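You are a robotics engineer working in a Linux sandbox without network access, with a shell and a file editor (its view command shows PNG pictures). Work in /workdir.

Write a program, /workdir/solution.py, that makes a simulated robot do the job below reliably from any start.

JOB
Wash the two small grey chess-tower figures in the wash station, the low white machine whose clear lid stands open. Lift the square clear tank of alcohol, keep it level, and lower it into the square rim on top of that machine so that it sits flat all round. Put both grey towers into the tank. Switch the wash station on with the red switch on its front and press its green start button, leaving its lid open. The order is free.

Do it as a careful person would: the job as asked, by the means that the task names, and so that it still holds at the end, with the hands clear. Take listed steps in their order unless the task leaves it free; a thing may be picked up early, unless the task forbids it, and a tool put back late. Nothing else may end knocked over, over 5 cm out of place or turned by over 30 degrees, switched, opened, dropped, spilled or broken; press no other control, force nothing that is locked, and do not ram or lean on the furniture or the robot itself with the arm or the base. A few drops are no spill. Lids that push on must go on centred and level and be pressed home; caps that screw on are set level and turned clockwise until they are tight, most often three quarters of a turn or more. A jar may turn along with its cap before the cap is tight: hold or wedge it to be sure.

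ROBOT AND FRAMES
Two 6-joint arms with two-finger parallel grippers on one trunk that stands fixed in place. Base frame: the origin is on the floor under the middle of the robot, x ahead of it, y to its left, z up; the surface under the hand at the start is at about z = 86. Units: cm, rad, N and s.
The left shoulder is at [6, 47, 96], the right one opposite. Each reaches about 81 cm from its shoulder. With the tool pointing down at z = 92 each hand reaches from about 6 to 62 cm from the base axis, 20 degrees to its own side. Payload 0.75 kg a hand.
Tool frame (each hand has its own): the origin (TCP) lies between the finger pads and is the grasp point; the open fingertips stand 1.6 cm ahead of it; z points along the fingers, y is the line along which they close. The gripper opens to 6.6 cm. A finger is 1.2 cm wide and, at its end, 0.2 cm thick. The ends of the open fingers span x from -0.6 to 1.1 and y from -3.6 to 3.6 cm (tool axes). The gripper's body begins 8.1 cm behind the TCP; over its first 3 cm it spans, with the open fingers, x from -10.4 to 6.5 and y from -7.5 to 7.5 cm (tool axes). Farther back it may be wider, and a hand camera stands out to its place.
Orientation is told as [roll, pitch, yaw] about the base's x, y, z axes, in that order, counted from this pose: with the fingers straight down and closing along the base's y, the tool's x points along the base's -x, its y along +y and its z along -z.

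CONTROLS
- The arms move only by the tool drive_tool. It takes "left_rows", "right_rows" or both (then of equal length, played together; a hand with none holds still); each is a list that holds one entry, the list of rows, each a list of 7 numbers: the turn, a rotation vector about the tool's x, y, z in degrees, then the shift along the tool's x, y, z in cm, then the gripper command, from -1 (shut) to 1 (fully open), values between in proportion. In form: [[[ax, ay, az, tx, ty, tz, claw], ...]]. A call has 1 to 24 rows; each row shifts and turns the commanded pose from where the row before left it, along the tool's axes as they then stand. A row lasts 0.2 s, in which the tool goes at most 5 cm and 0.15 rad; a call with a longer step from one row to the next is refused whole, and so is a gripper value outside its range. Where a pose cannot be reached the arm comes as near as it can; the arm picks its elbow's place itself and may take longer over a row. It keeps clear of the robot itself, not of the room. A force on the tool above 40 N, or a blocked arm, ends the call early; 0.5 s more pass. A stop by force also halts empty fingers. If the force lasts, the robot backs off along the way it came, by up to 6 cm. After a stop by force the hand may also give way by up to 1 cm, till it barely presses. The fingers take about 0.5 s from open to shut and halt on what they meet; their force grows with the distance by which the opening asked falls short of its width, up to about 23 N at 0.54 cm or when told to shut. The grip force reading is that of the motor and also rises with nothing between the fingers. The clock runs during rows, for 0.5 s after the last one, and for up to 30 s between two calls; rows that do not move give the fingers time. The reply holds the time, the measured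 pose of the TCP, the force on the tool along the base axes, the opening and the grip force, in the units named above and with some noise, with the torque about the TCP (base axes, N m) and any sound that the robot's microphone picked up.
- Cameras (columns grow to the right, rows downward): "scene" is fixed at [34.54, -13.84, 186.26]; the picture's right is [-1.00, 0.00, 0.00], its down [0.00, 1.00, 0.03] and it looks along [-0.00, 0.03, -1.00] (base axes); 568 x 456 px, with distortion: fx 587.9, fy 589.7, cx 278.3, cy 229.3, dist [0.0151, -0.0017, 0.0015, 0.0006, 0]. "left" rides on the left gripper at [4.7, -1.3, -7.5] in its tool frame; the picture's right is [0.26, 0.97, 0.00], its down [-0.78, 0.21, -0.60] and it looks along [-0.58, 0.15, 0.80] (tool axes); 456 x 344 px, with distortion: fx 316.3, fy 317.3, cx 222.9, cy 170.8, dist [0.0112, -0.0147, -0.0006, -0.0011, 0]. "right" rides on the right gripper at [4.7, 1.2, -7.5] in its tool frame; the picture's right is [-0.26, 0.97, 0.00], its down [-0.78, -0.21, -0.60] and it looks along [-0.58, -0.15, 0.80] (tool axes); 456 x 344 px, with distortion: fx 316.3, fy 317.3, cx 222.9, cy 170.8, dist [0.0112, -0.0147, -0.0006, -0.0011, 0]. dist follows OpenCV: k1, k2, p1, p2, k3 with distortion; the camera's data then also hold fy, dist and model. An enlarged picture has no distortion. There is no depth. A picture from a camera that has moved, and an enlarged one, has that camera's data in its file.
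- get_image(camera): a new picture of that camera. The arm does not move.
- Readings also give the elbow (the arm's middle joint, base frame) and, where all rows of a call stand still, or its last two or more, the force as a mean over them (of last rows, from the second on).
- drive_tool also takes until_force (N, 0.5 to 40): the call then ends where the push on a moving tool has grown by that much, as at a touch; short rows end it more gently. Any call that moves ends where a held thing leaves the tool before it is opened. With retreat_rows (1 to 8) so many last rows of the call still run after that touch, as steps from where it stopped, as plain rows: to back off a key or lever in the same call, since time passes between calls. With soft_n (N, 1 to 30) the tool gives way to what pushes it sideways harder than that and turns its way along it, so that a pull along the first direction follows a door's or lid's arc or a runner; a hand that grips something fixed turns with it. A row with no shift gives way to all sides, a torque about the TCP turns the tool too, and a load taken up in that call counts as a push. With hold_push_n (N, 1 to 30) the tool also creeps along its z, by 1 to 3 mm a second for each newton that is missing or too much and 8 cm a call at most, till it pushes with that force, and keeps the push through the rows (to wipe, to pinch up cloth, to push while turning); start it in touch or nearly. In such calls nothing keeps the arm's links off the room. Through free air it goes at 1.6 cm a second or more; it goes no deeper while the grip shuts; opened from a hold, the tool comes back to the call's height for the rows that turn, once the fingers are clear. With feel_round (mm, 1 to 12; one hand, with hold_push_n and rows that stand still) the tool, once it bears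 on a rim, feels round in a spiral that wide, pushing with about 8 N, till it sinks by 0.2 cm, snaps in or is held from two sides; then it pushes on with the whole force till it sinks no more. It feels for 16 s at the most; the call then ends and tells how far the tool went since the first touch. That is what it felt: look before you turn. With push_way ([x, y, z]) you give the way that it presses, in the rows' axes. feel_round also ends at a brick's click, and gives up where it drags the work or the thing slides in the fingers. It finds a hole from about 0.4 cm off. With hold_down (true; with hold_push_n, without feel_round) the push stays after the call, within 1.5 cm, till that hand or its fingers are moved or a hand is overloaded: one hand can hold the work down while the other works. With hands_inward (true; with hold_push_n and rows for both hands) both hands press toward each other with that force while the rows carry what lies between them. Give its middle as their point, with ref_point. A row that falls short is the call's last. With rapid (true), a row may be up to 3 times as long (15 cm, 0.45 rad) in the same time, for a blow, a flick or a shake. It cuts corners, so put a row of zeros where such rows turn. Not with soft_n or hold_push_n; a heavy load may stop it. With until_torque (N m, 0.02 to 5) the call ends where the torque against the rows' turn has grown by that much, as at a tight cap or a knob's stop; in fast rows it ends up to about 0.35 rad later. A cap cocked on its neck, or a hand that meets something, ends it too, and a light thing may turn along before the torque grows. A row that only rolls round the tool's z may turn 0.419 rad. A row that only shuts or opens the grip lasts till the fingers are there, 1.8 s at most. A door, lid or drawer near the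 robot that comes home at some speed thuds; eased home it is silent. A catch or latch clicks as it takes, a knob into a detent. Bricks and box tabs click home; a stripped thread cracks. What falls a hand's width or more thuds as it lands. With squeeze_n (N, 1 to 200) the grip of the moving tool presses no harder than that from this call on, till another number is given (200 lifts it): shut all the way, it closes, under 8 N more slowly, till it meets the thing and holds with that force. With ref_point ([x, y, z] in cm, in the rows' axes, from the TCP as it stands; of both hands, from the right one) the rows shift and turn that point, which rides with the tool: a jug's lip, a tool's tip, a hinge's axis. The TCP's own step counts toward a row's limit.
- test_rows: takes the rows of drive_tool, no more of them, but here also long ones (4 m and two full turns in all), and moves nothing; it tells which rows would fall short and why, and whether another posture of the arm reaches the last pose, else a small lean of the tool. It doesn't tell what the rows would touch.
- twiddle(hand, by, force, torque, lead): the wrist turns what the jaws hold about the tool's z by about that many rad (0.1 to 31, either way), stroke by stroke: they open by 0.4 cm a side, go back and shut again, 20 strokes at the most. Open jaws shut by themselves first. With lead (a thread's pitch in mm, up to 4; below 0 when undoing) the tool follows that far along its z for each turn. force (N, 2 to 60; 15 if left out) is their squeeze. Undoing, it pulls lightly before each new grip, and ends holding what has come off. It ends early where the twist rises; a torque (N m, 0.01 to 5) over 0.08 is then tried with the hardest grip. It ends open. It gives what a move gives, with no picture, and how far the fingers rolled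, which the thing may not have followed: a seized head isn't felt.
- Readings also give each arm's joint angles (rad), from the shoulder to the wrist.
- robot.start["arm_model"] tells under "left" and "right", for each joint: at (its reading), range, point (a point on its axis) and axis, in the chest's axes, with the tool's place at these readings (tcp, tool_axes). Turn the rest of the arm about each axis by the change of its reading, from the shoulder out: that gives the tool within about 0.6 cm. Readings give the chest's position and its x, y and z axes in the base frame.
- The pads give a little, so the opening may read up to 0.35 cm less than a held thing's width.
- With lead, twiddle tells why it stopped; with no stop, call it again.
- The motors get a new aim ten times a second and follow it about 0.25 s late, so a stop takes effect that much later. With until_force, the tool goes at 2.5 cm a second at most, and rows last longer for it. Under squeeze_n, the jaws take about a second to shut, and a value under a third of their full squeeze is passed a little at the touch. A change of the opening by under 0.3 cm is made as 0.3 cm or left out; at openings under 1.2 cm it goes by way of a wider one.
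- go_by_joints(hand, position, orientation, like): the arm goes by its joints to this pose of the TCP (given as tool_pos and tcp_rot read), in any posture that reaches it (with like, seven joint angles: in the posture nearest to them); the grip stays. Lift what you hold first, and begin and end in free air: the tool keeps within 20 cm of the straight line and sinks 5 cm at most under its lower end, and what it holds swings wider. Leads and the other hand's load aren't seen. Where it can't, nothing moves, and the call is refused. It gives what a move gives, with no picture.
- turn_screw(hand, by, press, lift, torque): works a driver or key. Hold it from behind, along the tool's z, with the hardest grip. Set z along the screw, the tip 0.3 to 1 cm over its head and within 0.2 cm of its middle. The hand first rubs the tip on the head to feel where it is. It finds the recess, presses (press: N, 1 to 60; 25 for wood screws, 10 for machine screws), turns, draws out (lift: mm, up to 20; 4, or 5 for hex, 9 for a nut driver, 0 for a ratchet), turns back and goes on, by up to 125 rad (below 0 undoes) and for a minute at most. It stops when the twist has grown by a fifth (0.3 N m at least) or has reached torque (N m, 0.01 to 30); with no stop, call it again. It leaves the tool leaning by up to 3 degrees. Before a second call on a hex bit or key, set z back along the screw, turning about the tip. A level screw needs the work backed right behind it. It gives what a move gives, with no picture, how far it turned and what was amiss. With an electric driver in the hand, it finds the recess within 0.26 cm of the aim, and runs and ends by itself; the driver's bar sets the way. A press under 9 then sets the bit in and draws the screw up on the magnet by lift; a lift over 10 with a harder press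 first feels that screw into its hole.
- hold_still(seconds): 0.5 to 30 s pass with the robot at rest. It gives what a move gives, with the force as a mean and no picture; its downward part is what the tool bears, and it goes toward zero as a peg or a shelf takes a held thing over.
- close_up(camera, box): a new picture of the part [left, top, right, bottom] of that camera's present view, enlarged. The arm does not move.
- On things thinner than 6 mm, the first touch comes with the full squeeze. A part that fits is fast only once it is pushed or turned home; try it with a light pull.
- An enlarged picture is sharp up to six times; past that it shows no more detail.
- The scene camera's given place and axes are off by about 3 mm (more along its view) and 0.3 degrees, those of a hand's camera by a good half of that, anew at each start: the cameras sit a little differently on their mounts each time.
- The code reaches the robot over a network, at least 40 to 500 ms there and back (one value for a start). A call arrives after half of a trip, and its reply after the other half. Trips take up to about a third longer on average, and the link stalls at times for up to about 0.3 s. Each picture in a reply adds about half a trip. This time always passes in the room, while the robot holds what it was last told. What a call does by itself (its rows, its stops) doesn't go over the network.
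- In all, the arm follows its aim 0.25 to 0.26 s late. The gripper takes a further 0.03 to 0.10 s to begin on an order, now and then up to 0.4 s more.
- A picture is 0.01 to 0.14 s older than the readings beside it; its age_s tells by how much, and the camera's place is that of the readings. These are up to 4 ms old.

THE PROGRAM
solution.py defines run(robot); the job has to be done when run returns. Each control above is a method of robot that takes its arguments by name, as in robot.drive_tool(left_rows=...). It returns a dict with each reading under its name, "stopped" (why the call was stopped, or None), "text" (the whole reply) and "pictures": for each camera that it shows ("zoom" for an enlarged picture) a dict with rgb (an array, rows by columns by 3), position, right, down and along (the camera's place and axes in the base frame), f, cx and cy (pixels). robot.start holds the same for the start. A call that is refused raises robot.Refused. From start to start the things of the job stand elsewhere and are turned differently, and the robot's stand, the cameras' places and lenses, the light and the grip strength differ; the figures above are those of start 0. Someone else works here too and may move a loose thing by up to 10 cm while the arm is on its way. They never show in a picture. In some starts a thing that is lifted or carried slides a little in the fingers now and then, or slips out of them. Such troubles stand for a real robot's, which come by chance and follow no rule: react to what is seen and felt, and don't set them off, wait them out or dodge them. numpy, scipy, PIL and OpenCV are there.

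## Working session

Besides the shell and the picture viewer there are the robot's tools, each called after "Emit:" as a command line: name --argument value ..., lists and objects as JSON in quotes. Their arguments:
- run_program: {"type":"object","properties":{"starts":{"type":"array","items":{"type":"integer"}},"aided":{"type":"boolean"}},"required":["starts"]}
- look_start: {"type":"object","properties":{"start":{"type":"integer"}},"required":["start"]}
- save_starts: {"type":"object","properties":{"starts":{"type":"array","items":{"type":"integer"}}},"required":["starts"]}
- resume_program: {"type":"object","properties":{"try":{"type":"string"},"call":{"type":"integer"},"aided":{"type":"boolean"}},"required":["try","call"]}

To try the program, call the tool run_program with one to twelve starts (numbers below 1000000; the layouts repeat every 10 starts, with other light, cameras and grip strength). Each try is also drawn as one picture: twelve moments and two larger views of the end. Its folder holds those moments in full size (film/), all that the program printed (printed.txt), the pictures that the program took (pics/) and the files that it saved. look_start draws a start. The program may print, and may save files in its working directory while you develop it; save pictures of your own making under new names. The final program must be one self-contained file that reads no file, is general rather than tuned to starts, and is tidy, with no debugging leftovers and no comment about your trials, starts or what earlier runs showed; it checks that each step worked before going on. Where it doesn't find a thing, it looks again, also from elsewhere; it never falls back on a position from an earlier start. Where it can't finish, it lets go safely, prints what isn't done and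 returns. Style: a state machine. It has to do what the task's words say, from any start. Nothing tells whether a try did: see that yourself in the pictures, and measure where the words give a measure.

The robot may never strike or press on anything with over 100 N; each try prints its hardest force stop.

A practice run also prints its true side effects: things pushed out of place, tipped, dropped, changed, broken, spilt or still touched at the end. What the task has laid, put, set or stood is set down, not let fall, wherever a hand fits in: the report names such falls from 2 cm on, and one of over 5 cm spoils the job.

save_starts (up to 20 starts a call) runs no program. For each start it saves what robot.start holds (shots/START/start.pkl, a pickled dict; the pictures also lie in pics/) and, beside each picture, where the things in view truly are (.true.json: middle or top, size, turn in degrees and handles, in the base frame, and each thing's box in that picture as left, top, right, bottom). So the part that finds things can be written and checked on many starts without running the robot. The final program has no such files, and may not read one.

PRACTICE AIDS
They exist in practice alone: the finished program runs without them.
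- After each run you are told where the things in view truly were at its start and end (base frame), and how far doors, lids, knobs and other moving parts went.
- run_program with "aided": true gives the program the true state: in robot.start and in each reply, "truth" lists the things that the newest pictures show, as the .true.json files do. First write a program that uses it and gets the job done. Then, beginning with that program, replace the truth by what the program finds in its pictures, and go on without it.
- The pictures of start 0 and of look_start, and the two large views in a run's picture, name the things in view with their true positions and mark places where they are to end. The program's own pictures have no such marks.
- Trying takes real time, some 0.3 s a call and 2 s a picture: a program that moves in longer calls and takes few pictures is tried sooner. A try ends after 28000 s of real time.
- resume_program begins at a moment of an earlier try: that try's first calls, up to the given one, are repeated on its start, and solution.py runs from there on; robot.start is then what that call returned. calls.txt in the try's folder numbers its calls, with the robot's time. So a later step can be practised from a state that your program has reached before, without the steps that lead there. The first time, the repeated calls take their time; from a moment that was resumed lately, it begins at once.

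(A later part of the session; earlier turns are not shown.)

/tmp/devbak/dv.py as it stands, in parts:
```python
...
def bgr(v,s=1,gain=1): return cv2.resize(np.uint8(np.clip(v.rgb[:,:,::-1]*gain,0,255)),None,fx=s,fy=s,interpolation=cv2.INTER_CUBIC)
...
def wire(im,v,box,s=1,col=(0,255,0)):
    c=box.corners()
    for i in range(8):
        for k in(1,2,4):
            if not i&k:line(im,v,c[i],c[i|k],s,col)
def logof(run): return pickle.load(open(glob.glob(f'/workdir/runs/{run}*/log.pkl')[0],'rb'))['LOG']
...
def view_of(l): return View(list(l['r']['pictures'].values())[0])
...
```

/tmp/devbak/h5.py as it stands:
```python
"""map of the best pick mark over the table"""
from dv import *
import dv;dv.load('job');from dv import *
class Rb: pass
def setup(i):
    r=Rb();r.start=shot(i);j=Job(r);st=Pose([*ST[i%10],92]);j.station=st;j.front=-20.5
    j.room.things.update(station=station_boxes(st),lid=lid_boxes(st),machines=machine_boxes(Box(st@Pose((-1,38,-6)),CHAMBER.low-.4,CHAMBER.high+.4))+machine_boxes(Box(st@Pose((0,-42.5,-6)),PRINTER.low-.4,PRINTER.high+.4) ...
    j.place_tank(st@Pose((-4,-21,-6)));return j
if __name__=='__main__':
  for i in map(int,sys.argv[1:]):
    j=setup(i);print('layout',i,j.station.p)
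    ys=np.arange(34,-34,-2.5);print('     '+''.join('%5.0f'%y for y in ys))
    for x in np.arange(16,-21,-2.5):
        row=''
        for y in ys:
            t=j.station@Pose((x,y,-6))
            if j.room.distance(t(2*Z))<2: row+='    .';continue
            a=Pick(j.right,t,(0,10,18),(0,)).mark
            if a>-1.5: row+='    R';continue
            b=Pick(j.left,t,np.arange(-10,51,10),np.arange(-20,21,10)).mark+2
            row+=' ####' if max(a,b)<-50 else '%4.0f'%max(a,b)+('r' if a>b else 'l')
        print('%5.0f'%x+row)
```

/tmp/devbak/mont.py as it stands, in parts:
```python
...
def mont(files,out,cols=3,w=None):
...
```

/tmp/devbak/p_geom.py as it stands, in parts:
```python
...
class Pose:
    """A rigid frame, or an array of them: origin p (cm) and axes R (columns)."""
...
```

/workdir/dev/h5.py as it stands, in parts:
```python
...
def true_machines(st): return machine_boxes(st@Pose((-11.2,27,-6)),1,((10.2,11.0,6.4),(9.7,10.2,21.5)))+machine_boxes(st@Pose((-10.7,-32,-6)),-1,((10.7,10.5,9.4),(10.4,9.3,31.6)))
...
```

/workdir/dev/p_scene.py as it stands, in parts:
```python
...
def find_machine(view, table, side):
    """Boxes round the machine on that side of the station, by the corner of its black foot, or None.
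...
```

```bash
cd /workdir/dev; cat p_plan.py
```

```text
# ---------------------------------------------------------------- choosing grasps

TOWER_HOVER, TANK_HOVER = Pose((1.7, 0, -5.5)), Pose((0, 0, -8))    # from the grasp, in the tool's axes
ROUND_TOWER, OFF_TOWER, ROUND_WALL = 5.4, 3.8, 2.8                  # openings of the fingers
WALL_GRIP = (0, 6.35, 6.5)                                          # the TCP in the tank's frame
CARRY_HEIGHT, ARRIVAL_HEIGHT, HOVER_HEIGHT = 6.2, 4.4, 2.7          # of the tank's bottom above the seat
BEYOND, DIP = 0.7, 3.0                                              # cm and degrees, for feeling into the rim
SAG = 3.0                                                           # cm by which the arm gives under the tank
DROOP = 7.3                                                         # degrees by which the tank tips in the fingers


def leaning(heading, lean, bank=0):
    """Tool axes with the fingers pointing lean degrees off straight down toward heading, and banked sideways."""
    return about(Z, heading) @ about(X, bank) @ about(Y, -lean) @ DOWN


def comfort(arm, poses, gap, ignore=(), slack_wanted=7):
    """A mark for each pose: 0 where the arm is at ease and clear of the room, below -50 where it will not do."""
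    q = arm.posture(poses)
    slack, leeway = arm.chain.slack(poses.nudged(-arm.drift.at(q))), arm.chain.leeway(q)
    mark = -0.2 * np.maximum(slack_wanted - slack, 0) ** 2 - 20 * np.maximum(0.15 - leeway, 0) - 0.3 * np.abs(q[..., 3])
    usable = (slack > 2.5) & (leeway > 0.05)
    clearance = np.full(usable.shape, -1.0)
    clearance[usable] = arm.clearance(q[usable], gap, ignore) if usable.any() else 0
    for snag in arm.snags:
        mark -= 8 * np.exp(-((q - snag) ** 2).sum(-1) / 0.3 ** 2)
    return mark - 2 * np.maximum(2.2 - clearance, 0) ** 2 - 100 * (clearance < -0.6)


def best_of(mark, what):
    if mark.max() < -50:
        raise Trouble(f"no way to {what}")
    return mark.argmax()


class Pick:
    """The best grasp of a tower that stands or lies, among these leans and banks of the hand."""

    def __init__(self, arm, tower, leans, banks):
        if tower.tilt < 45:
            middle, depth, angles = tower(4.5 * Z), Pose(), grid(np.arange(-180, 181, 10), leans, banks)
        else:
            headings = np.degrees(np.arctan2(tower.R[1, 2], tower.R[0, 2])) + grid((0, 180), (-12, 0, 12)).sum(1)
            middle, depth = tower(2.5 * Z), Pose(-0.7 * Z)
            angles = grid(headings, np.clip(leans, -10, 30), (0, -15, 15))
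        bounds = angles.min(0), angles.max(0)
        for step in (5, 2.5, 0):
            heading, lean, bank = angles.T
            poses = Pose(middle, leaning(heading, lean, bank)) @ depth
            hovers = Pose(middle, leaning(heading, lean - np.clip(lean / 2 - 25, 0, 10), bank)) @ depth @ TOWER_HOVER
            mark = np.minimum(comfort(arm, poses, ROUND_TOWER, ["table", "target"]),
                              comfort(arm, hovers, FULL_GAP, ["target"]))
            askew = np.abs(poses.R[:, :, 1] @ tower.R[:, 2]) * (tower.tilt > 45)
            awkward = np.maximum(lean - 55, 0) + np.maximum(np.abs(bank) - 20, 0)
            mark -= 0.02 * np.abs(lean - 5) + 0.06 * np.abs(bank) + 3 * askew + 0.15 * awkward
            best = np.argsort(-mark)[:4]
            angles = np.clip(angles[best, None] + step * grid(*[(-1, 0, 1)] * 3), *bounds).reshape(-1, 3)
        k = best[0]
        self.arm, self.mark, self.lean, self.bank = arm, mark[k], lean[k], bank[k]
        self.pose, self.hover, self.height = poses[k], hovers[k], poses.p[k, 2] - TABLE

    def over(self, spots, headings, reliefs):
        """Tool poses that set the tower on the spots, tipped by the reliefs at the most, and a mark for that."""
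        k, heading, relief, tip = grid(np.arange(len(spots)), headings, reliefs, (0, np.clip(self.bank, -10, 10))).T
        poses = Pose(spots[k.astype(int)] + self.height * Z, leaning(heading, self.lean + relief, self.bank - tip))
        return poses, -0.06 * np.hypot(relief, tip)


def plan_relay(pick, taker, table):
    """Where the tower goes on the table, so that the other arm can take it."""
    spots = table(grid((3, 4.5), np.arange(-12, 21, 2), (0,)))
    poses, mark = pick.over(spots, np.arange(-110, 1, 15), (-8, 0, 8))
    heading = np.degrees(np.arctan2(*(poses.p - taker.chain.shoulder)[:, 1::-1].T))
    mark += comfort(pick.arm, poses, ROUND_TOWER, ["table"])
    mark += 2 * comfort(taker, Pose(poses.p, leaning(heading, 10)), FULL_GAP, ["table"])
    return poses[best_of(mark, "pass the tower on")]


def plan_dunk(pick, tank):
    """Where the tower goes in the tank: on the wire grid, away from the side walls by which the tank is lifted."""
    spots = tank(grid((2.8, 2.3, -2.3, -2.8), (0,), (TANK_GRID + 0.3,)))
    poses, mark = pick.over(spots, tank.yaw + np.array([0, -15, 15]), (-16, -8, 0, 8))
    mark += np.minimum(comfort(pick.arm, poses, OFF_TOWER), comfort(pick.arm, poses.shifted(10 * Z), OFF_TOWER))
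    return poses[best_of(mark + 0.02 * (poses.p - tank.p) @ tank.R[:, 0], "reach into the tank")]


def plan_wall_grip(arm, tank, station):
    """The tool's pose in the tank's frame, and the tank's pose on the seat."""
    wall, way, lean, quarter = grid(np.arange(4) * 90, (0, 180), (10, 16, 23, 30), np.arange(4) * 90).T
    grips = Pose(R=about(Z, wall)) @ Pose(WALL_GRIP, leaning(way, lean))
    seats = station @ Pose(R=about(Z, quarter))
    first, last = tank @ grips, seats @ grips
    swing = wrapped(seats.yaw - tank.yaw, 360)
    mark = np.min([comfort(arm, poses, gap, ["tank"], slack) for poses, gap, slack in (
        (first, ROUND_WALL, 9), (first @ TANK_HOVER, FULL_GAP, 6), (first.shifted(13 * Z), 0, 9),
        (last, ROUND_WALL, 10), (last.shifted(ARRIVAL_HEIGHT * Z), 0, 10))], 0)
    unwinds = np.abs(arm.posture(last)[:, 5] - arm.posture(first)[:, 5]) > 2.6
    k = best_of(mark - 0.04 * np.abs(lean - 16) - 0.004 * np.abs(swing) - 20 * unwinds, "carry the tank to the seat")
    return grips[k], seats[k]


def plan_carry(room, start, end):
    """The tank's poses from start to end, bowed toward the robot where the lid or a machine is near."""
    s = np.linspace(0, 1, 37)[:, None]
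    move = end.minus(start)
    ways = [start.nudged(move * s - bow * np.sin(np.pi * s) * np.r_[X, 0, 0, 0]) for bow in (0, 2, 4, 7)]
    spare = [min(room.distance(way(TANK.skin(2))).min(), 2.0) for way in ways]
    return ways[np.argmax(spare)]
```

```bash
cd /workdir/dev; cat p_job.py
```

```text
# ---------------------------------------------------------------- the job

ATTEMPTS = 6
LOADING, SEATING = "the towers are not both in the tank", "the tank does not sit in the rim"
PARKED = {"left": Pose((20, 36, 112), leaning(-35, 10)), "right": Pose((20, -36, 112), leaning(35, 10))}
LOOKOUTS = {"left": ((22, 15, 125), (45, 5, 86)), "right": ((22, -15, 125), (45, -18, 86))}
STATION_LOOKS = {"left": ((-25, 24, 20), (0, 0, 4), (200, 210)), "right": ((-20, -14, 21), (-2, 0, 0), (225, 170))}
SIDE_LOOKS = {"left": ((-28, 25, 25), (-10, 20, -6), (228, 50)), "right": ((-27, -22, 26), (-10, -22, -6), (218, 50))}
PANEL_LOOK = ((-32, 0, 10), (-PANEL_FRONT, 0, -2.9), (210, 68))
AT_PANEL = leaning(0, 40)
PANEL_HOVER = Pose((1, 0, -7))


def round_about(point, half):
    return Box(Pose(point), [-half] * 3, [half] * 3).corners()


class Job:
    """The state machine. A state is a method that returns the next state; Trouble leads to recover."""

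    def __init__(self, robot):
        self.robot, self.room = robot, Room()
        self.troubles = (Trouble, robot.Refused, ValueError, IndexError)    # the last two: a picture that fits nothing
        self.arms = self.left, self.right = [Arm(robot, side, self.room) for side in ("left", "right")]
        self.overview = View(robot.start["pictures"]["scene"])
        self.parts = {"the wash station is not found": self.orient,
                      LOADING: self.survey_towers,
                      SEATING: self.survey_tank,
                      "the station is not switched on": self.switch_on,
                      "the start button is not pressed": self.press_start}
        self.part, self.done, self.failures = None, set(), Counter()
        self.station = self.table = self.tank = None    # poses
        self.towers, self.tower = [], None              # those on the table, and the one to fetch
        self.pick, self.relayed = None, False           # the grasp in which a tower is held; passed on once
        self.dunked, self.lost = 0, 0                   # towers set into the tank; towers that slipped near it
        self.home = self.seat = self.grip = None        # where the tank comes from and goes to, and its grasp
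        self.hold = None                                # the tank's pose in the tool's frame while it is held
        self.droop = self.gap_limit = None              # how the grip gives under it
        self.sag = np.r_[SAG * Z, 0, 0, 0]              # how the arm gives under it, over the seat

    def run(self):
        state = self.choose
        while state:
            try:
                state = state()
            except self.troubles as trouble:
                print(f"{state.__name__}: {trouble}")
                self.failures[self.part] += 1
                state = self.finish if state == self.recover else self.recover

    # -------- states that steer

    def choose(self):
        for self.part, state in self.parts.items():
            if self.part not in self.done:
                if self.failures[self.part] < ATTEMPTS:
                    return state
                if state in (self.orient, self.switch_on):
                    break
        return self.finish

    def succeed(self):
        self.done.add(self.part)
        return self.choose

    def recover(self):
        """Puts back what a hand holds and clears the hands."""
        if self.pick:
            self.set_tower_down(self.pick.pose, 4, ROUND_TOWER)
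        if self.hold:
            self.put_tank_back()
        self.park()
        return self.choose

    def finish(self):
        for arm in self.arms:
            try:
                if len(arm.load):
                    down = -Z * self.room.height_above(arm.pose(arm.load))
                    if self.hold:
                        place = Pose(self.carried().p + down, about(Z, self.carried().yaw))
                        self.feel_tank_down(place)
                        self.let_tank_go(place)
                    else:
                        arm.push(down, 0.5)
                        self.let_go(arm, OFF_TOWER, 8 * Z)
                self.park(arm)
            except self.troubles as trouble:
                print(f"finish: {trouble}")
        undone = [part for part in self.parts if part not in self.done]
        print("Not done: " + "; ".join(undone) + "." if undone else "The job is done.")

    # -------- looking

    def park(self, *arms):
        for arm in arms or self.arms:
            if arm.miss(PARKED[arm.side]) > 5:
                if arm.clearance(arm.q) < 1.5:
                    arm.back_off(6)
                arm.opening = FULL_GAP
                arm.travel(PARKED[arm.side])

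    def overhead(self, points=None):
        view = photo(self.robot, "scene", None if points is None else self.overview.box_round(points))
        for arm in self.arms:
            arm.hide(view)
        if points is None:
            self.overview = view
        return view

    def lookouts(self):
        """Ways to picture the table: twice from above, then from each hand."""
        self.park()
        yield from [self.overhead] * 2
        for arm in self.arms:
            arm.travel(arm.looking(*np.array(LOOKOUTS[arm.side], float)))
            yield arm.look
            self.park(arm)

    def find(self, finder, what):
        for look in self.lookouts():
            if finder(look):
                return self.park()
        raise Trouble(f"{what} not in sight")

    def find_station(self, view):
        for guess in [self.station, None] if self.station else [None]:
            guess = guess or spot_station(view)
            fit = fit_station(view, guess, spread_of(1, 0.01, 0.01, 4), guess.p, view.scale_at(guess.p) / 20)
            if fit.share > 0.6 and fit.visible.sum() > 50:
                self.station = fit.pose
                self.room.things.update(station=station_boxes(fit.pose), lid=lid_boxes(fit.pose))
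                return True
        return False

    def find_workplace(self, look):
        view = look()
        if not self.find_station(view):
            return False
        self.table = find_table(view, self.station)
        self.room.things["unseen"] = unseen_boxes(self.station)
        return True

    def find_neighbour(self, arm):
        """Boxes round the machine on that arm's side of the station."""
        for shift in (0 * Z, 3 * Z - 2 * X):
            arm.travel(self.look_pose(arm, SIDE_LOOKS[arm.side], shift))
            boxes = find_machine(arm.look(), self.table, 1 if arm is self.left else -1)
            if boxes:
                return boxes
        return []

    def find_tank(self, look, view=None):
        """The tank on the table, and the towers in it."""
        view = view or look()
        self.find_station(view)
        self.room.hide(view, "station", "machines")
        guess = spot_tank(view, self.table, self.station)
        if guess is None:
            return False
        close = look(round_about(guess(5 * Z), 9))
        fit = fit_tank(close, guess, spread_of(1, 0.01, 0.01, 6), guess.p)
        if fit.share < 0.62 or fit.visible.sum() < 50:
            return False
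        self.place_tank(Pose(fit.pose.p, about(Z, wrapped(fit.pose.yaw, 90))))
        inside = towers_in_tank(close, self.tank)[:self.dunked + self.lost]
        self.room.things["washing"] = [Box(Pose(foot), TOWER.low, TOWER.high) for foot in inside]
        return True

    def place_tank(self, pose):
        self.tank = pose
        self.room.things["tank"] = tank_boxes(pose)

    def find_towers(self, look):
        """Tells whether both towers are accounted for, on the table or in the tank."""
        view = look()
        if not self.find_tank(look, view):
            return False
        missing = 2 - max(len(self.room.things["washing"]), self.dunked)
        return self.find_loose_towers(look, view, missing) or missing == 0

    def find_loose_towers(self, look, view, missing):
        """Those on the table. Beyond the number that are missing, only the plainest count."""
        view.hide(self.tank(TANK.corners()))
        self.room.things.update(target=[], towers=[])
        fits = []
        for spot in spot_towers(view, self.table):
            if self.room.distance(spot) > 0:
                close = look(round_about(spot, 4.5))
                self.room.hide(close, "station", "machines", "tank")
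                fits.append(tower_at(close, spot))
        self.towers = []
        for fit in sorted(filter(None, fits), key=lambda fit: -fit.hit.sum()):
            apart = all(np.linalg.norm(fit.pose(2.5 * Z) - other(2.5 * Z)) > 2 for other in self.towers)
            if apart and (len(self.towers) < missing or fit.hit.sum() > 55):
                self.towers.append(fit.pose)
        self.room.things["towers"] = [Box(tower, TOWER.low, TOWER.high) for tower in self.towers]
        return len(self.towers) > 0

    def look_pose(self, arm, look, shift=0 * Z):
        """look: the eye and the target in the station's frame, and the target's pixel."""
        eye, target, pixel = look
        return arm.looking(self.station(eye + shift), self.station(target), pixel)

    def face_station(self, arm, shift=0 * Z):
        arm.travel(self.look_pose(arm, STATION_LOOKS[arm.side], shift))

    def calibrate(self, arm):
        """Learns the arm's drift from a look at the station."""
        for shift in (0 * Z, 2 * Z - 2 * X):
            self.face_station(arm, shift)
            fit = fit_station(arm.look(), self.station, spread_of(0.8, 0.8, 3.5, 3.5), arm.pose.p)
            if fit.share > 0.8 and fit.visible.sum() > 80:
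                return arm.learn(self.station, fit)
        raise Trouble(f"the {arm.side} camera does not make out the station")

    def hover_over_tower(self, arm, hover):
        """Brings the tool to hover, in the tower's frame, and takes the tower's pose as the hand sees it there."""
        surveyed = self.tower
        arm.travel(self.tower @ hover)
        for _ in range(3):
            arm.reach(self.tower @ hover, 0.4)
            seen = sight_tower(arm.look(), self.tower)
            if seen is None or np.linalg.norm(seen.p - surveyed.p) > 1.6 + 0.4 * self.failures[self.part]:
                raise Trouble("the tower is not where it was")
            moved, self.tower = np.linalg.norm(seen.p - self.tower.p), seen
            if moved < 0.8:
                return
        raise Trouble("the tower does not stay in place")

    def hover_over_tank(self, hover):
        self.right.travel(hover)
        self.right.reach(hover, 0.3)
        self.check_tank()

    def check_tank(self):
        if changed_area(self.overview, self.overhead(), self.tank) > 12:
            raise Trouble("the tank is not where it was")

    # -------- finding the way about

    def orient(self):
        self.find(self.find_workplace, "the wash station is")
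        machines = []
        for arm in self.arms:
            self.calibrate(arm)
            machines += self.find_neighbour(arm)
            self.park(arm)
        self.room.things.update(machines=machines, unseen=[])
        return self.succeed()

    # -------- the towers

    def survey_towers(self):
        self.find(self.find_towers, "the tank or a tower is")
        if not self.towers:
            return self.succeed()
        self.towers.sort(key=lambda tower: np.linalg.norm(tower.p - self.right.chain.shoulder))
        self.tower = self.towers.pop(self.failures[self.part] // 2 % len(self.towers))
        self.room.things["target"] = [Box(self.tower, TOWER.low, TOWER.high)]
        self.room.things["towers"] = [Box(tower, TOWER.low, TOWER.high) for tower in self.towers]
        return self.fetch_tower

    def fetch_tower(self):
        pick = Pick(self.right, self.tower, (0, 10, 18), (0,))
        if pick.mark < (-8 if self.relayed else -1.5):
            other = Pick(self.left, self.tower, np.arange(-10, 71, 10), np.arange(-40, 41, 10))
            pick = (pick, other)[best_of(np.array([pick.mark, other.mark + 2]), "take the tower")]
        arm, grasp = pick.arm, self.tower.inv() @ pick.pose
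        self.hover_over_tower(arm, self.tower.inv() @ pick.hover)
        pick.pose = self.tower @ grasp
        arm.close_in(pick.pose, ROUND_TOWER, "the tower")
        self.pick, arm.load = pick, arm.pose.inv()(self.tower(TOWER.corners()))
        self.room.things["target"] = []
        self.check_tower()
        arm.push(6 * Z)
        self.check_tower()
        return self.dunk_tower if arm is self.right else self.relay_tower

    def holds_tower(self):
        return 1.4 < self.pick.arm.gap < 3.4

    def check_tower(self):
        if not self.holds_tower():
            raise Trouble("the tower is not in the fingers")

    def set_tower_down(self, pose, height, opening):
        """Tells whether the tower was still in the fingers when it stood."""
        arm = self.pick.arm
        if self.holds_tower() and arm.miss(pose) > height + 1.5:
            arm.travel(pose.shifted(height * Z))
        if self.holds_tower():
            arm.reach(pose.shifted(height * Z), 0.4)
            arm.reach(pose, 0.25, step=0.7)
        held = self.holds_tower()
        self.lost += not held and np.linalg.norm((arm.pose.p - self.tank.p)[:2]) < 12
        self.pick = None
        self.let_go(arm, opening, max(height, 6) * Z)
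        return held

    def let_go(self, arm, opening, way_out):
        arm.set_fingers(opening)
        arm.load = NOTHING
        arm.push(way_out)

    def relay_tower(self):
        """The left hand stands the tower where the right one can take it."""
        self.failures[self.part] += self.relayed
        self.relayed = True
        self.set_tower_down(plan_relay(self.pick, self.right, self.table), 4, ROUND_TOWER)
        return self.survey_towers

    def dunk_tower(self):
        dunk = plan_dunk(self.pick, self.tank)
        self.hover_over_tank(dunk.shifted(10 * Z))
        if not self.set_tower_down(dunk, 10, OFF_TOWER):
            raise Trouble("the tower left the fingers early")
        self.dunked, self.relayed = self.dunked + 1, False
        return self.survey_towers

    # -------- the tank

    def survey_tank(self):
        if self.tank is self.seat:
            return self.regrip_tank
        self.find(self.find_tank, "the tank is")
        self.home = self.tank
        self.face_station(self.left)
        return self.grip_tank

    def grip_tank(self):
        self.grip, self.seat = plan_wall_grip(self.right, self.tank, self.station)
        self.right.opening = FULL_GAP
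        self.hover_over_tank(self.tank @ self.grip @ TANK_HOVER)
        self.pinch_wall(self.tank)
        self.check_tank()
        return self.lift_tank

    def regrip_tank(self):
        """Takes the tank again where it stands askew on the rim."""
        self.park(self.right)
        self.face_station(self.left)
        tank = self.watch_loose_tank()
        self.right.travel(tank @ self.grip @ TANK_HOVER)
        self.right.reach(tank @ self.grip @ TANK_HOVER, 0.3)
        self.pinch_wall(tank)
        return self.seat_tank if self.lift_off_rim() else self.release_tank

    def pinch_wall(self, tank):
        arm = self.right
        arm.close_in(tank @ self.grip, ROUND_WALL, "the tank's wall")
        if not 0.12 < arm.gap < 0.45:
            self.let_go(arm, ROUND_WALL, -8 * arm.pose.R[:, 2])
            raise Trouble("the tank's wall is not between the fingers")
        held = arm.pose.inv() @ tank
        self.droop = Pose(R=about(X, DROOP * np.sign(held.p[1])))
        self.set_hold(self.droop @ held)
        self.gap_limit = arm.gap + 0.155
        self.room.things.update(tank=[], washing=[])

    def set_hold(self, hold):
        self.hold, self.right.load = hold, hold(TANK.corners())

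    def carried(self):
        return self.right.pose @ self.hold

    def move_tank(self, pose, within, tries, step):
        self.right.reach(pose @ self.hold.inv(), within, tries, step=step, degrees=1.0)

    def holds_tank(self):
        """A tank that has slid down pries the fingers farther apart."""
        return 0.12 < self.right.gap < self.gap_limit + 0.02 * self.failures[SEATING]

    def lift_tank(self):
        for height, tries in zip(np.linspace(4, BODY_HEIGHT + CARRY_HEIGHT, 4), (1, 1, 1, 3)):
            self.move_tank(self.home.shifted(height * Z), 0.5, tries, 0.4)
            if not self.holds_tank():
                raise Trouble("the tank slid in the fingers")
            self.gap_limit = min(self.gap_limit, self.right.gap + 0.045)
        return self.carry_tank

    def carry(self, end):
        """Where the arm stops on its own strain, it sinks a little, and goes on lower."""
        arm = self.right
        for sunk in (0, 1.0, 1.6):
            way = plan_carry(self.room, self.carried(), end.shifted(-sunk * Z)) @ self.hold.inv()
            way = way.nudged(-arm.drift.at(arm.posture(way)))
            arrived = arm.drive(list(way[1:].nudged(arm.aim.minus(way[0]))))
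            if arm.gap < 0.12:
                raise Trouble("the tank left the fingers")
            if arrived:
                return
        raise Trouble("the tank did not get to its place")

    def beyond_seat(self, height):
        """The tank a little beyond the seat, with the corner that is nearest to the arm dipped."""
        axes = self.station.R
        return self.seat.nudged(np.r_[axes @ (BEYOND, BEYOND, height), axes @ np.radians([DIP, -DIP, 0])])

    def carry_tank(self):
        self.carry(self.beyond_seat(ARRIVAL_HEIGHT).shifted(self.station.R @ (-1, -1, 0)))
        return self.seat_tank

    def watch_tank(self, guesses, spread):
        """The tank's pose over the rim, as the left hand's camera sees it from one place or another."""
        around = self.station(grid((-9.5, 9.5), (-9.5, 9.5), (0, guesses[0].p[2] - self.station.p[2] + 9)))
        for shift in (None, 2 * Z - 2 * X, 0 * Z):
            if shift is not None:
                self.face_station(self.left, shift)
            seen = sight_tank_over_rim(self.left.look(around), self.station, guesses, spread, self.right)
            if seen:
                return seen
        raise Trouble("the tank is not seen over the rim")

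    def watch_loose_tank(self):
        return self.watch_tank([self.seat], spread_of(0.5, 0.6, 2.5, 2))

    def measure_hold(self, spread, slides):
        """How the tank hangs in the fingers, where it may have slid down by about one of the slides.
        A tilt toward the camera hardly shows, so that part of the sighting is mostly left out."""
        seen = self.watch_tank([self.carried().shifted(-slide * Z) for slide in slides], spread)
        across = unit(np.cross(Z, seen.p - self.left.pose.p))
        unsure = across * (across @ seen.minus(self.carried())[3:])
        self.set_hold(self.right.pose.inv() @ seen.nudged(np.r_[0, 0, 0, -0.75 * unsure], seen(5 * Z)))

    def seated(self, within):
        """Tells whether all corners of the tank's bottom are inside the rim, and within this height of the seat."""
        off = self.seat.inv() @ self.watch_loose_tank()
        return np.abs(off.p[:2]).max() < 0.55 and off(square(TANK_HALF, 0, 1))[:, 2].max() < within

    def seat_tank(self):
        """Dips one corner into the rim, draws it into the rim's corner, and lets the tank down."""
        arm = self.right
        for _ in range(3):
            self.measure_hold(spread_of(0.5, 1.0, 2, 2), (0, 2.5))
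            self.move_tank(self.beyond_seat(HOVER_HEIGHT), 0.3, 3, 0.4)
            self.measure_hold(spread_of(0.3, 0.3, 1, 1), (0,))
            self.move_tank(self.beyond_seat(HOVER_HEIGHT), 0.25, 2, 0.3)
            self.sag[3:] = arm.aim.minus(arm.reading)[3:]
            self.move_tank(self.beyond_seat(0.8), 0.3, 1, 0.2)
            arm.push(self.station.R @ (-1, -1, 0) * (BEYOND + 0.3), 0.15)
            self.move_upright(self.seat, np.zeros(6), self.droop)
            if self.seated(1.05) or not self.lift_off_rim():
                return self.release_tank
        raise Trouble("the tank does not go into the rim")

    def move_upright(self, place, lead, droop=Pose()):
        """One move, to the height and the tilt of the place. The arm is too near its stretch here to overshoot."""
        arm = self.right
        aim = (place @ self.hold.inv() @ droop).nudged(lead - arm.drift.at(arm.q))
        return arm.push(aim.minus(arm.aim) * [0, 0, 1, 1, 1, 1], 0.25, 1.0)

    def lift_off_rim(self):
        """Tells whether the tank came free; if not, it is let down again."""
        if self.move_upright(self.beyond_seat(HOVER_HEIGHT), self.sag) and self.holds_tank():
            return True
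        self.feel_tank_down(self.seat)
        return False

    def feel_tank_down(self, place):
        """Lowers the tank, however it hangs, till the arm no longer sags, and unwinds the hand as the load goes."""
        arm = self.right
        rest = (place @ self.hold.inv() @ self.droop).nudged(-arm.drift.at(arm.q))
        borne = 0
        while borne < 1:
            borne = 1 if arm.aim.p[2] < rest.p[2] else np.clip(1 + (arm.reading.p[2] - arm.aim.p[2]) / 1.2, 0, 1)
            if not arm.push(np.r_[-0.7 * Z * (borne < 1), borne * rest.minus(arm.aim)[3:]], 0.35, 1.5):
                break

    def let_tank_go(self, place):
        self.hold = None
        self.let_go(self.right, ROUND_WALL, -8 * self.right.pose.R[:, 2])
        self.place_tank(place)

    def tank_near(self, place):
        return np.linalg.norm((self.carried().p - place.p)[:2]) < 4

    def put_tank_back(self):
        """Onto the table where it stood, unless it is over the rim and does not come free of it."""
        held, place = self.right.gap > 0.12, self.home
        if held and not self.tank_near(self.home):
            rise = max(self.seat.p[2] + 3.5 - self.carried().p[2], 0)
            self.move_tank(self.carried().shifted(rise * Z), 0.5, 2, 0.4)
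        if self.tank_near(self.seat) and not (held and self.carried().p[2] > self.seat.p[2] + 2.3):
            place = self.seat
        elif held:
            if not self.tank_near(self.home):
                self.carry(self.home.shifted((BODY_HEIGHT + CARRY_HEIGHT) * Z))
            self.move_tank(self.home.shifted(3.5 * Z), 0.4, 1, 0.5)
        if held:
            self.feel_tank_down(place)
        self.let_tank_go(place)

    def release_tank(self):
        self.let_tank_go(self.seat)
        self.park(self.right)
        if not self.seated(0.75):
            raise Trouble("the tank sits on the rim's edge")
        self.park()
        if self.lost and self.tower_left_behind():
            self.done.discard(LOADING)
            self.failures[LOADING] = ATTEMPTS
        return self.succeed()

    def tower_left_behind(self):
        """One that fell beside the tank may have been hidden by it."""
        view = self.overhead()
        self.room.hide(view, "station", "machines")
        return self.find_loose_towers(self.overhead, view, 0)

    # -------- the controls

    def sight_panel(self, spread):
        view = self.right.look()
        fit = fit_panel(view, self.station, spread, self.right.pose.p)
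        if fit.share < 0.55 or fit.visible.sum() < 35:
            raise Trouble("the front panel is not made out")
        return view, fit

    def read_panel(self):
        """How far the switch is slid, and what the display says."""
        self.right.opening = FULL_GAP
        self.right.travel(self.look_pose(self.right, PANEL_LOOK))
        view, fit = self.sight_panel(spread_of(1.0, 1.0, 3, 3))
        self.right.learn(self.station, fit)
        return switch_slid(view, fit.pose), message(view, fit.pose)

    def face_control(self, place):
        """Brings the TCP near this place of the station, and returns the station's pose as seen from there."""
        hover = self.station @ Pose(place, AT_PANEL) @ PANEL_HOVER
        self.right.travel(hover)
        self.right.reach(hover, 0.4)
        return self.sight_panel(spread_of(0.35, 0.35, 0.8, 0.8))[1].pose

    def is_on(self):
        """The display is lit, and the switch, unless it is hidden, stands at ON."""
        slid, text = self.read_panel()
        return bool(text) and (slid is None or slid > SWITCH_TRAVEL - 0.5)

    def switch_on(self):
        """Slides the switch with the inner face of an open finger."""
        arm = self.right
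        self.park(self.left)
        if not self.is_on():
            place = SWITCH_OFF + (-1.1, 2.35 - FULL_GAP / 2, 0.9)
            panel = self.face_control(place)
            length = 3.6 + 0.3 * self.failures[self.part]
            stroke = [panel @ Pose(place - y * Y, AT_PANEL) for y in np.linspace(0, length, 7)]
            if not (arm.reach(stroke[0]) and arm.reach(stroke[2])):
                raise Trouble("the finger does not get beside the switch")
            for pose in stroke[3:] + stroke[4:5]:
                arm.reach(pose, 0.1, 1, step=0.2)
            arm.back_off(7)
            if not self.is_on():
                raise Trouble("the switch is not at ON")
        return self.succeed()

    def press_start(self):
        """Presses the button with the shut fingertips until it clicks."""
        arm = self.right
        place = BUTTON_FACE + (-2.6, 0, 0.85)
        arm.opening = FULL_GAP
        panel = self.face_control(place)
        start = panel @ Pose(place, AT_PANEL)
        arm.set_fingers(0)
        if not arm.reach(start):
            raise Trouble("the fingers do not get before the button")
        clicked = False
        for _ in range(16):
            moving = arm.push(0.3 * panel.R[:, 0], 0.15)
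            clicked = "click" in arm.heard
            if clicked and moving:
                arm.push(0.15 * panel.R[:, 0], 0.15)
            if clicked or not moving or panel.inv()(arm.pose.p)[0] > place[0] + 2.6:
                break
        arm.reach(start, 0.5, 1)
        arm.back_off(7)
        _, text = self.read_panel()
        if text == "NO TANK" and SEATING in self.done:
            self.done.remove(SEATING)
            raise Trouble("the station does not feel the tank")
        if not clicked and text in ("", "READY"):
            raise Trouble("the button gave no answer")
        return self.succeed()


def run(robot):
    Job(robot).run()
```

```bash
cd /workdir/dev; cat m1.py; echo ------; cat dv.py; echo -----; cat h5.py; echo ----; cat build.py; echo ----; cat x_dbg.py; ls ../runs
```

```text
"""find_machine on the side looks of run 029"""
from h5 import *
for f in sorted(glob.glob('/workdir/runs/029_*')):
    for l in logof(f.split('/')[-1]):
        if 'meta' not in l: continue
        m=l['meta'];v=view_of(l);v.pose=Pose(*m['cam']);v.free=m['free'];S=Pose(*m['station']);side=1 if l['kw']['camera']=='left' else -1
        T=S@Pose((m['front'],0,-6));t0=time.time();B=find_machine(v,T,side)
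        foot = Edges().line(5.5 * side * Y + 0.4 * Z, 4 * Y, -X, 16).line(10 * X + 0.4 * Z, 8.5 * X, -side * Y, 24)
        r, g, b = np.log(blurred(v.rgb, 0.8) + 12).transpose(2, 0, 1)
        C = T @ places(np.arange(2, 25, 0.3), side * np.arange(13, 45, 0.3), 0)
        mark = Sight(v, r, lambda eye: foot, 1.0).contrast(T @ Pose((10, side * 28, 0)), C, 4, 0);c=C[mark.argmax()]
        far=np.abs((C.p-c.p)[:,1])>1.5
        px=v.project(c(grid(np.arange(1, 20), [side], np.arange(10, 20))));ok=v.sees(px)
        pc=lambda im:np.percentile(v.sample(im,px[ok]),(10,50,90)) if ok.any() else 0
        print(f[-3:],side,'mark %.2f next %.2f'%(mark.max(),mark[far].max()),B and (S.inv()(B[0].pose.p)[:2]-((-1,38) if side>0 else (0,-42.5)),B[1].high[2]),'lid seen %.2f'%ok.mean(),'g-b',pc(g-b),'r-g',pc(r-g))
------
import sys,pickle,json,glob,time
sys.path.insert(0,'/workdir/dev')
from mont import mont
def load(*parts):
    for p in parts: exec(compile(open(f'/workdir/dev/p_{p}.py').read(),p,'exec'),globals())
import os;load(*[p for p in 'head geom edge station arm room scene tank panel plan'.split() if os.path.exists(f'/workdir/dev/p_{p}.py')])
np.set_printoptions(precision=2,suppress=True,linewidth=200)
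R0=np.diag([-1.,1.,-1.])
def tool_of(r,side): return Pose(r[side+'_tool_pos'],Rotation.from_euler('xyz',r[side+'_tcp_rot']).as_matrix()@R0)
def show(view,fits,s=1.5,txt=''):
    im=cv2.resize(np.uint8(view.rgb[:,:,::-1]*np.where(view.free,1,.6)[...,None]),None,fx=s,fy=s,interpolation=cv2.INTER_CUBIC)
    for f in fits:
        px=np.vstack([view.project(g.frame(f.pose)(g.found.points))+(0 if g.view is view else 1e4) for g in f.sights])
        for u,h,v in zip(px,f.hit,f.visible):
            if v:cv2.circle(im,tuple(np.int32(((u+.5)*s-.5)*16)),16,(0,200,0) if h else (0,0,255),-1,cv2.LINE_AA,4)
    cv2.putText(im,txt,(3,im.shape[0]-6),0,.5,(0,255,255),1)
    return im
def openmask(v,side):
    for poly in ([(0,165),(122,114),(145,145),(100,344),(0,344)],[(318,64),(456,70),(456,344),(450,344),(318,106)]):
        P=np.array(poly)
        if side=='left':P=np.stack([446-P[:,0],P[:,1]],1);P[P[:,0]==446,0]=456
        cv2.fillPoly(v.free,[np.int32(P)],0)
ST={0:(51,-8),1:(51,-8),2:(51,-8),4:(51,-8),7:(51,-8),3:(46,-3),5:(46,-8),8:(46,-8),6:(56,-13),9:(51,-13)}
TW={0:[(32.7,16),(37.3,6.9)],1:[(34.6,5.7),(48.7,15.4)],2:[(35.9,-6.7),(37,14.6)],3:[(30.2,4.6),(41.9,11.9)],4:[(31.9,-3.3),(51.8,8.5)],5:[(32.1,10.8),(50.3,10.4)],6:[(42.4,5.2),(56.3,3.9)],7:[(32,-4.5),(36,14.8)],8:[(28.2,15),(56.3,11.5)],9:[(44.7,10.4),(51.5,2.5)]}
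def shot(i): return pickle.load(open(f'/workdir/shots/{i}/start.pkl','rb'))
def bgr(v,s=1,gain=1): return cv2.resize(np.uint8(np.clip(v.rgb[:,:,::-1]*gain,0,255)),None,fx=s,fy=s,interpolation=cv2.INTER_CUBIC)
def line(im,v,a,b,s=1,col=(0,255,0)):
    u=v.project(np.linspace(a,b,8));cv2.polylines(im,[np.int32(((u+.5)*s-.5)*16)],False,col,1,cv2.LINE_AA,4)
def dot(im,v,p,s=1,col=(0,255,0),r=1.2):
    for u in v.project(np.reshape(p,(-1,3))):cv2.circle(im,tuple(np.int32(((u+.5)*s-.5)*16).tolist()),int(r*16),col,-1,cv2.LINE_AA,4)
def wire(im,v,box,s=1,col=(0,255,0)):
    c=box.corners()
    for i in range(8):
        for k in(1,2,4):
            if not i&k:line(im,v,c[i],c[i|k],s,col)
def logof(run): return pickle.load(open(glob.glob(f'/workdir/runs/{run}*/log.pkl')[0],'rb'))['LOG']
def pics(L,tags=None,cam=None):
    return [l for l in L if l['r'].get('pictures') and (tags is None or l['tag'] in tags) and (cam is None or l['kw'].get('camera') in cam)]
def view_of(l): return View(list(l['r']['pictures'].values())[0])
def sheet(P,cols=4,w=456,gain=1.2):
    ims=[]
    for l in P:
        im=bgr(view_of(l),1,gain);cv2.putText(im,f"{l['n']} {l['tag']}",(3,14),0,.5,(0,255,255),1);ims.append(im)
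    mont(ims,'/workdir/dev/m.png',cols,w)
-----
"""offline Job with the true room"""
from dv import *
import dv;dv.load('job');from dv import *
class Rb:
    class Refused(Exception): pass
def true_machines(st): return machine_boxes(st@Pose((-11.2,27,-6)),1,((10.2,11.0,6.4),(9.7,10.2,21.5)))+machine_boxes(st@Pose((-10.7,-32,-6)),-1,((10.7,10.5,9.4),(10.4,9.3,31.6)))
def setup(i):
    r=Rb();r.start=shot(i);j=Job(r);st=Pose([*ST[i%10],92]);j.station=st;j.front=-20.5;j.table=st@Pose((-20.5,0,-6))
    j.room.things.update(station=station_boxes(st),lid=lid_boxes(st),machines=true_machines(st))
    j.place_tank(st@Pose((-4,-21,-6)));return j
----
"""build.py [clean] [extra files]: writes ../solution.py"""
import sys,re
parts='head geom edge station arm room scene tank panel plan job'.split()
s=''.join(open(f'/workdir/dev/p_{p}.py').read() for p in parts)
if 'clean' not in sys.argv:
    job=open('/workdir/dev/p_job.py').read()
    states=[m for m in 'recover finish orient survey_towers fetch_tower relay_tower dunk_tower survey_tank grip_tank lift_tank carry_tank seat_tank release_tank regrip_tank switch_on press_start calibrate_arms'.split() if f'def {m}(' in job]
    s+=f'\nSTATES={states}\n'+open('/workdir/dev/x_dbg.py').read()+''.join(open(f).read() for f in sys.argv[1:] if f.endswith('.py'))
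open('/workdir/solution.py','w').write(s);compile(s,'solution','exec');print(len(s.split('\n')),'lines')
----


# ================================================================ development wrapper
import pickle, sys, io, traceback, time
np.set_printoptions(precision=2, suppress=True, linewidth=200)
LOG, OUT, BRIEF, FITS = [], [], [], []
def note(*a):
    OUT.append(' '.join(str(x) for x in a) + '\n')
def print(*a):
    note('>>>', *a); BRIEF.append(' '.join(str(x) for x in a)[:160] + '\n')
class Spy:
    def __init__(s, robot):
        s.robot = robot; s.start = robot.start; s.Refused = robot.Refused; s.tag = ''; s.last = robot.start; s.known = {}; s.n = 0; s.pics = 0
        s.truth = {}; s.see(robot.start)
    def see(s, r):
        for t in r.get('truth', []):
            s.truth[t['name']] = t
            if not any(w in t['name'] for w in ('wash', 'tower')): continue
            now = (t.get('centre'), t.get('tilt'), t.get('yaw') if 'tank' in t['name'] or t['name'] == 'wash station' else 0, t.get('now'))
            if s.known.get(t['name']) != now and (t['name'] in s.known or 'station ' not in t['name']): note('     *', s.n, t['name'], now)
            s.known[t['name']] = now
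    def __getattr__(s, name):
        def call(**kw):
            r = getattr(s.robot, name)(**kw); s.n += 1
            if 'left_tool_pos' in r: s.last = {k: v for k, v in r.items() if k not in ('pictures', 'truth')}
            LOG.append(dict(tag=s.tag, call=name, kw=kw, r=r, last=s.last, n=s.n))
            ex = [l for l in r['text'].split('\n') if l and not l.startswith(('t:', 'left_', 'right_', 'chest', 'right joints', 'left joints', 'stops so far'))]
            if name == 'drive_tool' and (ex or r['stopped']):
                note('   !', s.n, s.tag, r['t'], r['stopped'], ex)
                if r['stopped'] or 'click' not in str(ex): BRIEF.append(f"! {s.n} {s.tag} {r['stopped']} {ex}"[:170] + '\n')
            if r.get('pictures'): s.pics += 1; s.see(r)
            return r
        return call
SPY = None
def overlay(fit, txt):
    view = fit.sights[0].view
    im = np.uint8(np.clip(view.rgb[:, :, ::-1] * np.where(view.free, 1.15, .7)[..., None], 0, 255)).copy()
    px = np.vstack([view.project(g.frame(fit.pose)(g.found.points)) for g in fit.sights])
    for u, h, v in zip(px, fit.hit, fit.visible):
        if v: cv2.circle(im, tuple(np.int32(u * 16).tolist()), 16, (0, 200, 0) if h else (0, 0, 255), -1, cv2.LINE_AA, 4)
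    cv2.putText(im, txt, (3, im.shape[0] - 6), 0, .5, (0, 255, 255), 1)
    FITS.append((SPY.n, txt, cv2.imencode('.jpg', im, [1, 88])[1]))
def watch_fit(name):
    f = globals()[name]
    def g(view, guess, *a, **k):
        fit = f(view, guess, *a, **k); d = fit.pose.minus(guess)
        if name != 'fit_tower' or guess.tilt < 45 or fit.share > .55:
            note('   ', SPY.n, name, '%.2f/%d' % (fit.share, fit.visible.sum()), 'at', fit.pose.p, 'moved', d[:3], np.degrees(d[3:]).round(1))
            overlay(fit, '%d %s %.2f/%d' % (SPY.n, name[4:], fit.share, fit.visible.sum()))
        return fit
    globals()[name] = g
for name in 'fit_station refit_station fit_tank fit_tower fit_tank_over_rim fit_panel'.split(): watch_fit(name)
def watch(owner, name, after):
    f = getattr(owner, name) if owner else globals()[name]
    def g(*a, **k):
        r = f(*a, **k); after(r, *a, **k); return r
    g.__name__ = name
    if owner: setattr(owner, name, g)
    else: globals()[name] = g
def arm_note(what):
    def after(r, a, *args, **k):
        e = a.reading.minus(a.aim); L = SPY.last
        extra = 'miss %s' % args[0].minus(a.pose)[:3] if what == 'reach' else ''
        note('   ', SPY.n, a.side[0], what, r if r is not None else '', 'at', a.pose.p, extra, 'lag', e[:3].round(1), 'F', L[a.side + '_contact_force'], 'gap', a.gap, 'slack %.0f' % a.chain.slack(a.reading), 'clear %.1f' % a.clearance(a.q))
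    return after
for name in ('reach', 'travel', 'set_fingers'): watch(Arm, name, arm_note(name))
_push = Arm.push
def push(a, *args, **k):
    r = _push(a, *args, **k)
    if sys._getframe(1).f_code.co_name != 'reach': arm_note('push')(r, a)
    return r
Arm.push = push
watch(Arm, 'learn', lambda r, a, *_: note('    drift', a.side, a.drift.at(a.q)[:3], np.degrees(a.drift.at(a.q)[3:]).round(1)))
watch(Pick, '__init__', lambda r, p, *_: note('    pick', p.arm.side, 'mark %.1f' % p.mark, 'lean', p.lean, 'bank', p.bank, 'heading %.0f' % wrapped(p.pose.yaw - 180, 360)))
watch(None, 'towers_in_tank', lambda r, v, k: note('    in tank', [k.inv()(p)[:2] for p in r]))
watch(None, 'spot_towers', lambda r, *_, **k: note('    spots', [p[:2] for p in r]))
watch(None, 'find_machine', lambda r, v, t, s: note('    machine', r and (t.inv()(r[0].pose.p)[:2], r[1].high[2])))
watch(None, 'plan_wall_grip', lambda r, *_: note('    grip', r[0].p, r[0].R[:, 2], 'seat yaw', r[1].yaw))
watch(None, 'changed_area', lambda r, *_: note('    changed', r))
watch(None, 'switch_slid', lambda r, *_: note('    slid', r))
watch(None, 'message', lambda r, *_: note('    text', r))
watch(Job, 'watch_tank', lambda r, j, *_: note('    tank over seat', j.station.inv()(r.p), np.degrees(r.minus(j.seat)[3:]).round(1), 'middle', r(5 * Z) - j.station.p))
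def extra(r, j, g, s):
    j.overhead(round_about(j.station(6 * Z), 14))
    LOG[-2]['meta'] = dict(station=(j.station.p, j.station.R), guess=(g[0].p, g[0].R), spread=s, seen=(r.p, r.R), seat=(j.seat.p, j.seat.R), left=(j.left.pose.p, j.left.pose.R), right=(j.right.pose.p, j.right.pose.R))
watch(Job, 'watch_tank', extra)
def staged(name):
    f = getattr(Job, name)
    def g(self, *a):
        SPY.tag = name; note(name, 'call', SPY.n, 't', SPY.last.get('t')); return f(self, *a)
    g.__name__ = name; setattr(Job, name, g)
for name in STATES: staged(name)
def run(robot):
    global SPY
    SPY = Spy(robot); t0 = time.process_time()
    try: main(SPY)
    except Exception: print(traceback.format_exc()[-160:]); note(traceback.format_exc())
    finally:
        if type(robot).__name__ != 'R': pickle.dump(dict(LOG=LOG, start=SPY.start), open('log.pkl', 'wb'))
        pickle.dump(FITS, open('fits.pkl', 'wb')); open('notes.txt', 'w').write(''.join(OUT))
        sys.stdout.write(''.join(BRIEF[:12]) + f"t {SPY.last.get('t')} calls {SPY.n} pics {SPY.pics} cpu {time.process_time()-t0:.0f}\n")
def main(robot): Job(robot).run()
002_start0
003_start0
004_start0
004_start4
004_start7
005_start4
006_start4
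007_start4
007_start6
008_start4
009_start0
009_start4
009_start6
010_start4
011_start9
012_start0
013_start0
014_start0
015_start0
015_start3
015_start6
016_start3
016_start6
017_start0
017_start1
017_start6
018_start2
018_start4
018_start5
018_start7
018_start8
018_start9
019_start13
019_start14
019_start16
019_start18
019_start20
019_start21
019_start25
019_start27
020_start13
020_start14
020_start20
020_start27
021_start13
021_start14
021_start20
022_start16
022_start18
022_start25
022_start9
023_start25
023_start3
023_start9
024_start21
024_start4
025_start30
025_start31
025_start32
025_start33
025_start34
025_start35
025_start36
025_start37
025_start38
025_start39
029_start101
029_start106
029_start123
029_start130
029_start140
029_start148
029_start153
030_start8
```

```bash
cd /workdir/dev; python m1.py
```

```text
101 1 mark 0.53 next 0.27 (array([ 0.57, -0.5 ]), np.float64(31.8)) lid seen 0.92 g-b [0.15 0.38 0.42] r-g [0.22 0.3  0.32]
101 -1 mark 0.59 next 0.28 (array([0.32, 0.42]), np.float64(31.8)) lid seen 0.72 g-b [-0.06  0.06  0.37] r-g [0.14 0.25 0.37]
106 1 mark 0.51 next 0.29 (array([ 0.84, -0.62]), np.float64(31.8)) lid seen 0.77 g-b [0.18 0.42 0.45] r-g [0.27 0.34 0.37]
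106 -1 mark 0.58 next 0.28 (array([0.07, 0.04]), np.float64(31.8)) lid seen 0.63 g-b [-0.    0.1   0.39] r-g [0.15 0.23 0.38]
123 1 mark 0.52 next 0.28 (array([ 0.48, -0.47]), np.float64(31.8)) lid seen 0.96 g-b [0.22 0.46 0.63] r-g [0.27 0.34 0.38]
123 -1 mark 0.57 next 0.28 (array([ 0.79, -0.45]), np.float64(31.8)) lid seen 0.67 g-b [-0.01  0.1   0.4 ] r-g [0.18 0.25 0.37]
130 1 mark 0.57 next 0.27 (array([ 0.8 , -0.82]), np.float64(31.8)) lid seen 0.88 g-b [0.15 0.39 0.42] r-g [0.23 0.29 0.33]
130 -1 mark 0.60 next 0.28 (array([0.33, 0.38]), np.float64(31.8)) lid seen 0.76 g-b [-0.05  0.09  0.36] r-g [0.1  0.22 0.32]
140 1 mark 0.56 next 0.29 (array([ 0.69, -0.42]), np.float64(31.8)) lid seen 0.86 g-b [0.14 0.37 0.41] r-g [0.24 0.29 0.33]
140 -1 mark 0.57 next 0.27 (array([0.33, 0.57]), np.float64(31.8)) lid seen 0.74 g-b [-0.11  0.03  0.34] r-g [0.14 0.27 0.45]
148 1 mark 0.52 next 0.30 (array([ 0.51, -0.63]), np.float64(31.8)) lid seen 0.96 g-b [0.17 0.42 0.59] r-g [0.28 0.34 0.38]
148 -1 mark 0.58 next 0.28 (array([ 0.4 , -0.16]), np.float64(31.8)) lid seen 0.66 g-b [-0.    0.1   0.39] r-g [0.14 0.25 0.34]
153 1 mark 0.54 next 0.30 (array([ 0.44, -0.28]), np.float64(31.8)) lid seen 0.96 g-b [0.17 0.39 0.92] r-g [0.28 0.36 0.4 ]
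153 -1 mark 0.59 next 0.28 (array([ 0.4, -0.1]), np.float64(31.8)) lid seen 0.67 g-b [-0.08  0.04  0.35] r-g [0.14 0.24 0.42]
```

```bash
cd /workdir/dev; cat > m2.py <<'EOF'
from h5 import *
ims=[]
for f in sorted(glob.glob('/workdir/runs/029_*'))[:3]:
    for l in logof(f.split('/')[-1]):
        if 'meta' not in l: continue
        m=l['meta'];v=view_of(l);v.pose=Pose(*m['cam']);v.free=m['free'];S=Pose(*m['station']);side=1 if l['kw']['camera']=='left' else -1
        T=S@Pose((m['front'],0,-6));B=find_machine(v,T,side)
        im=bgr(v,1.5,1.2)
        for b in true_machines(S)[(0 if side>0 else 4):][:2]: wire(im,v,b,1.5)
        wire(im,v,B[0],1.5,(0,0,255))
        ims.append(im)
mont(ims,'m.png',2,684)
EOF
python m2.py
```

```text
(no output)
```

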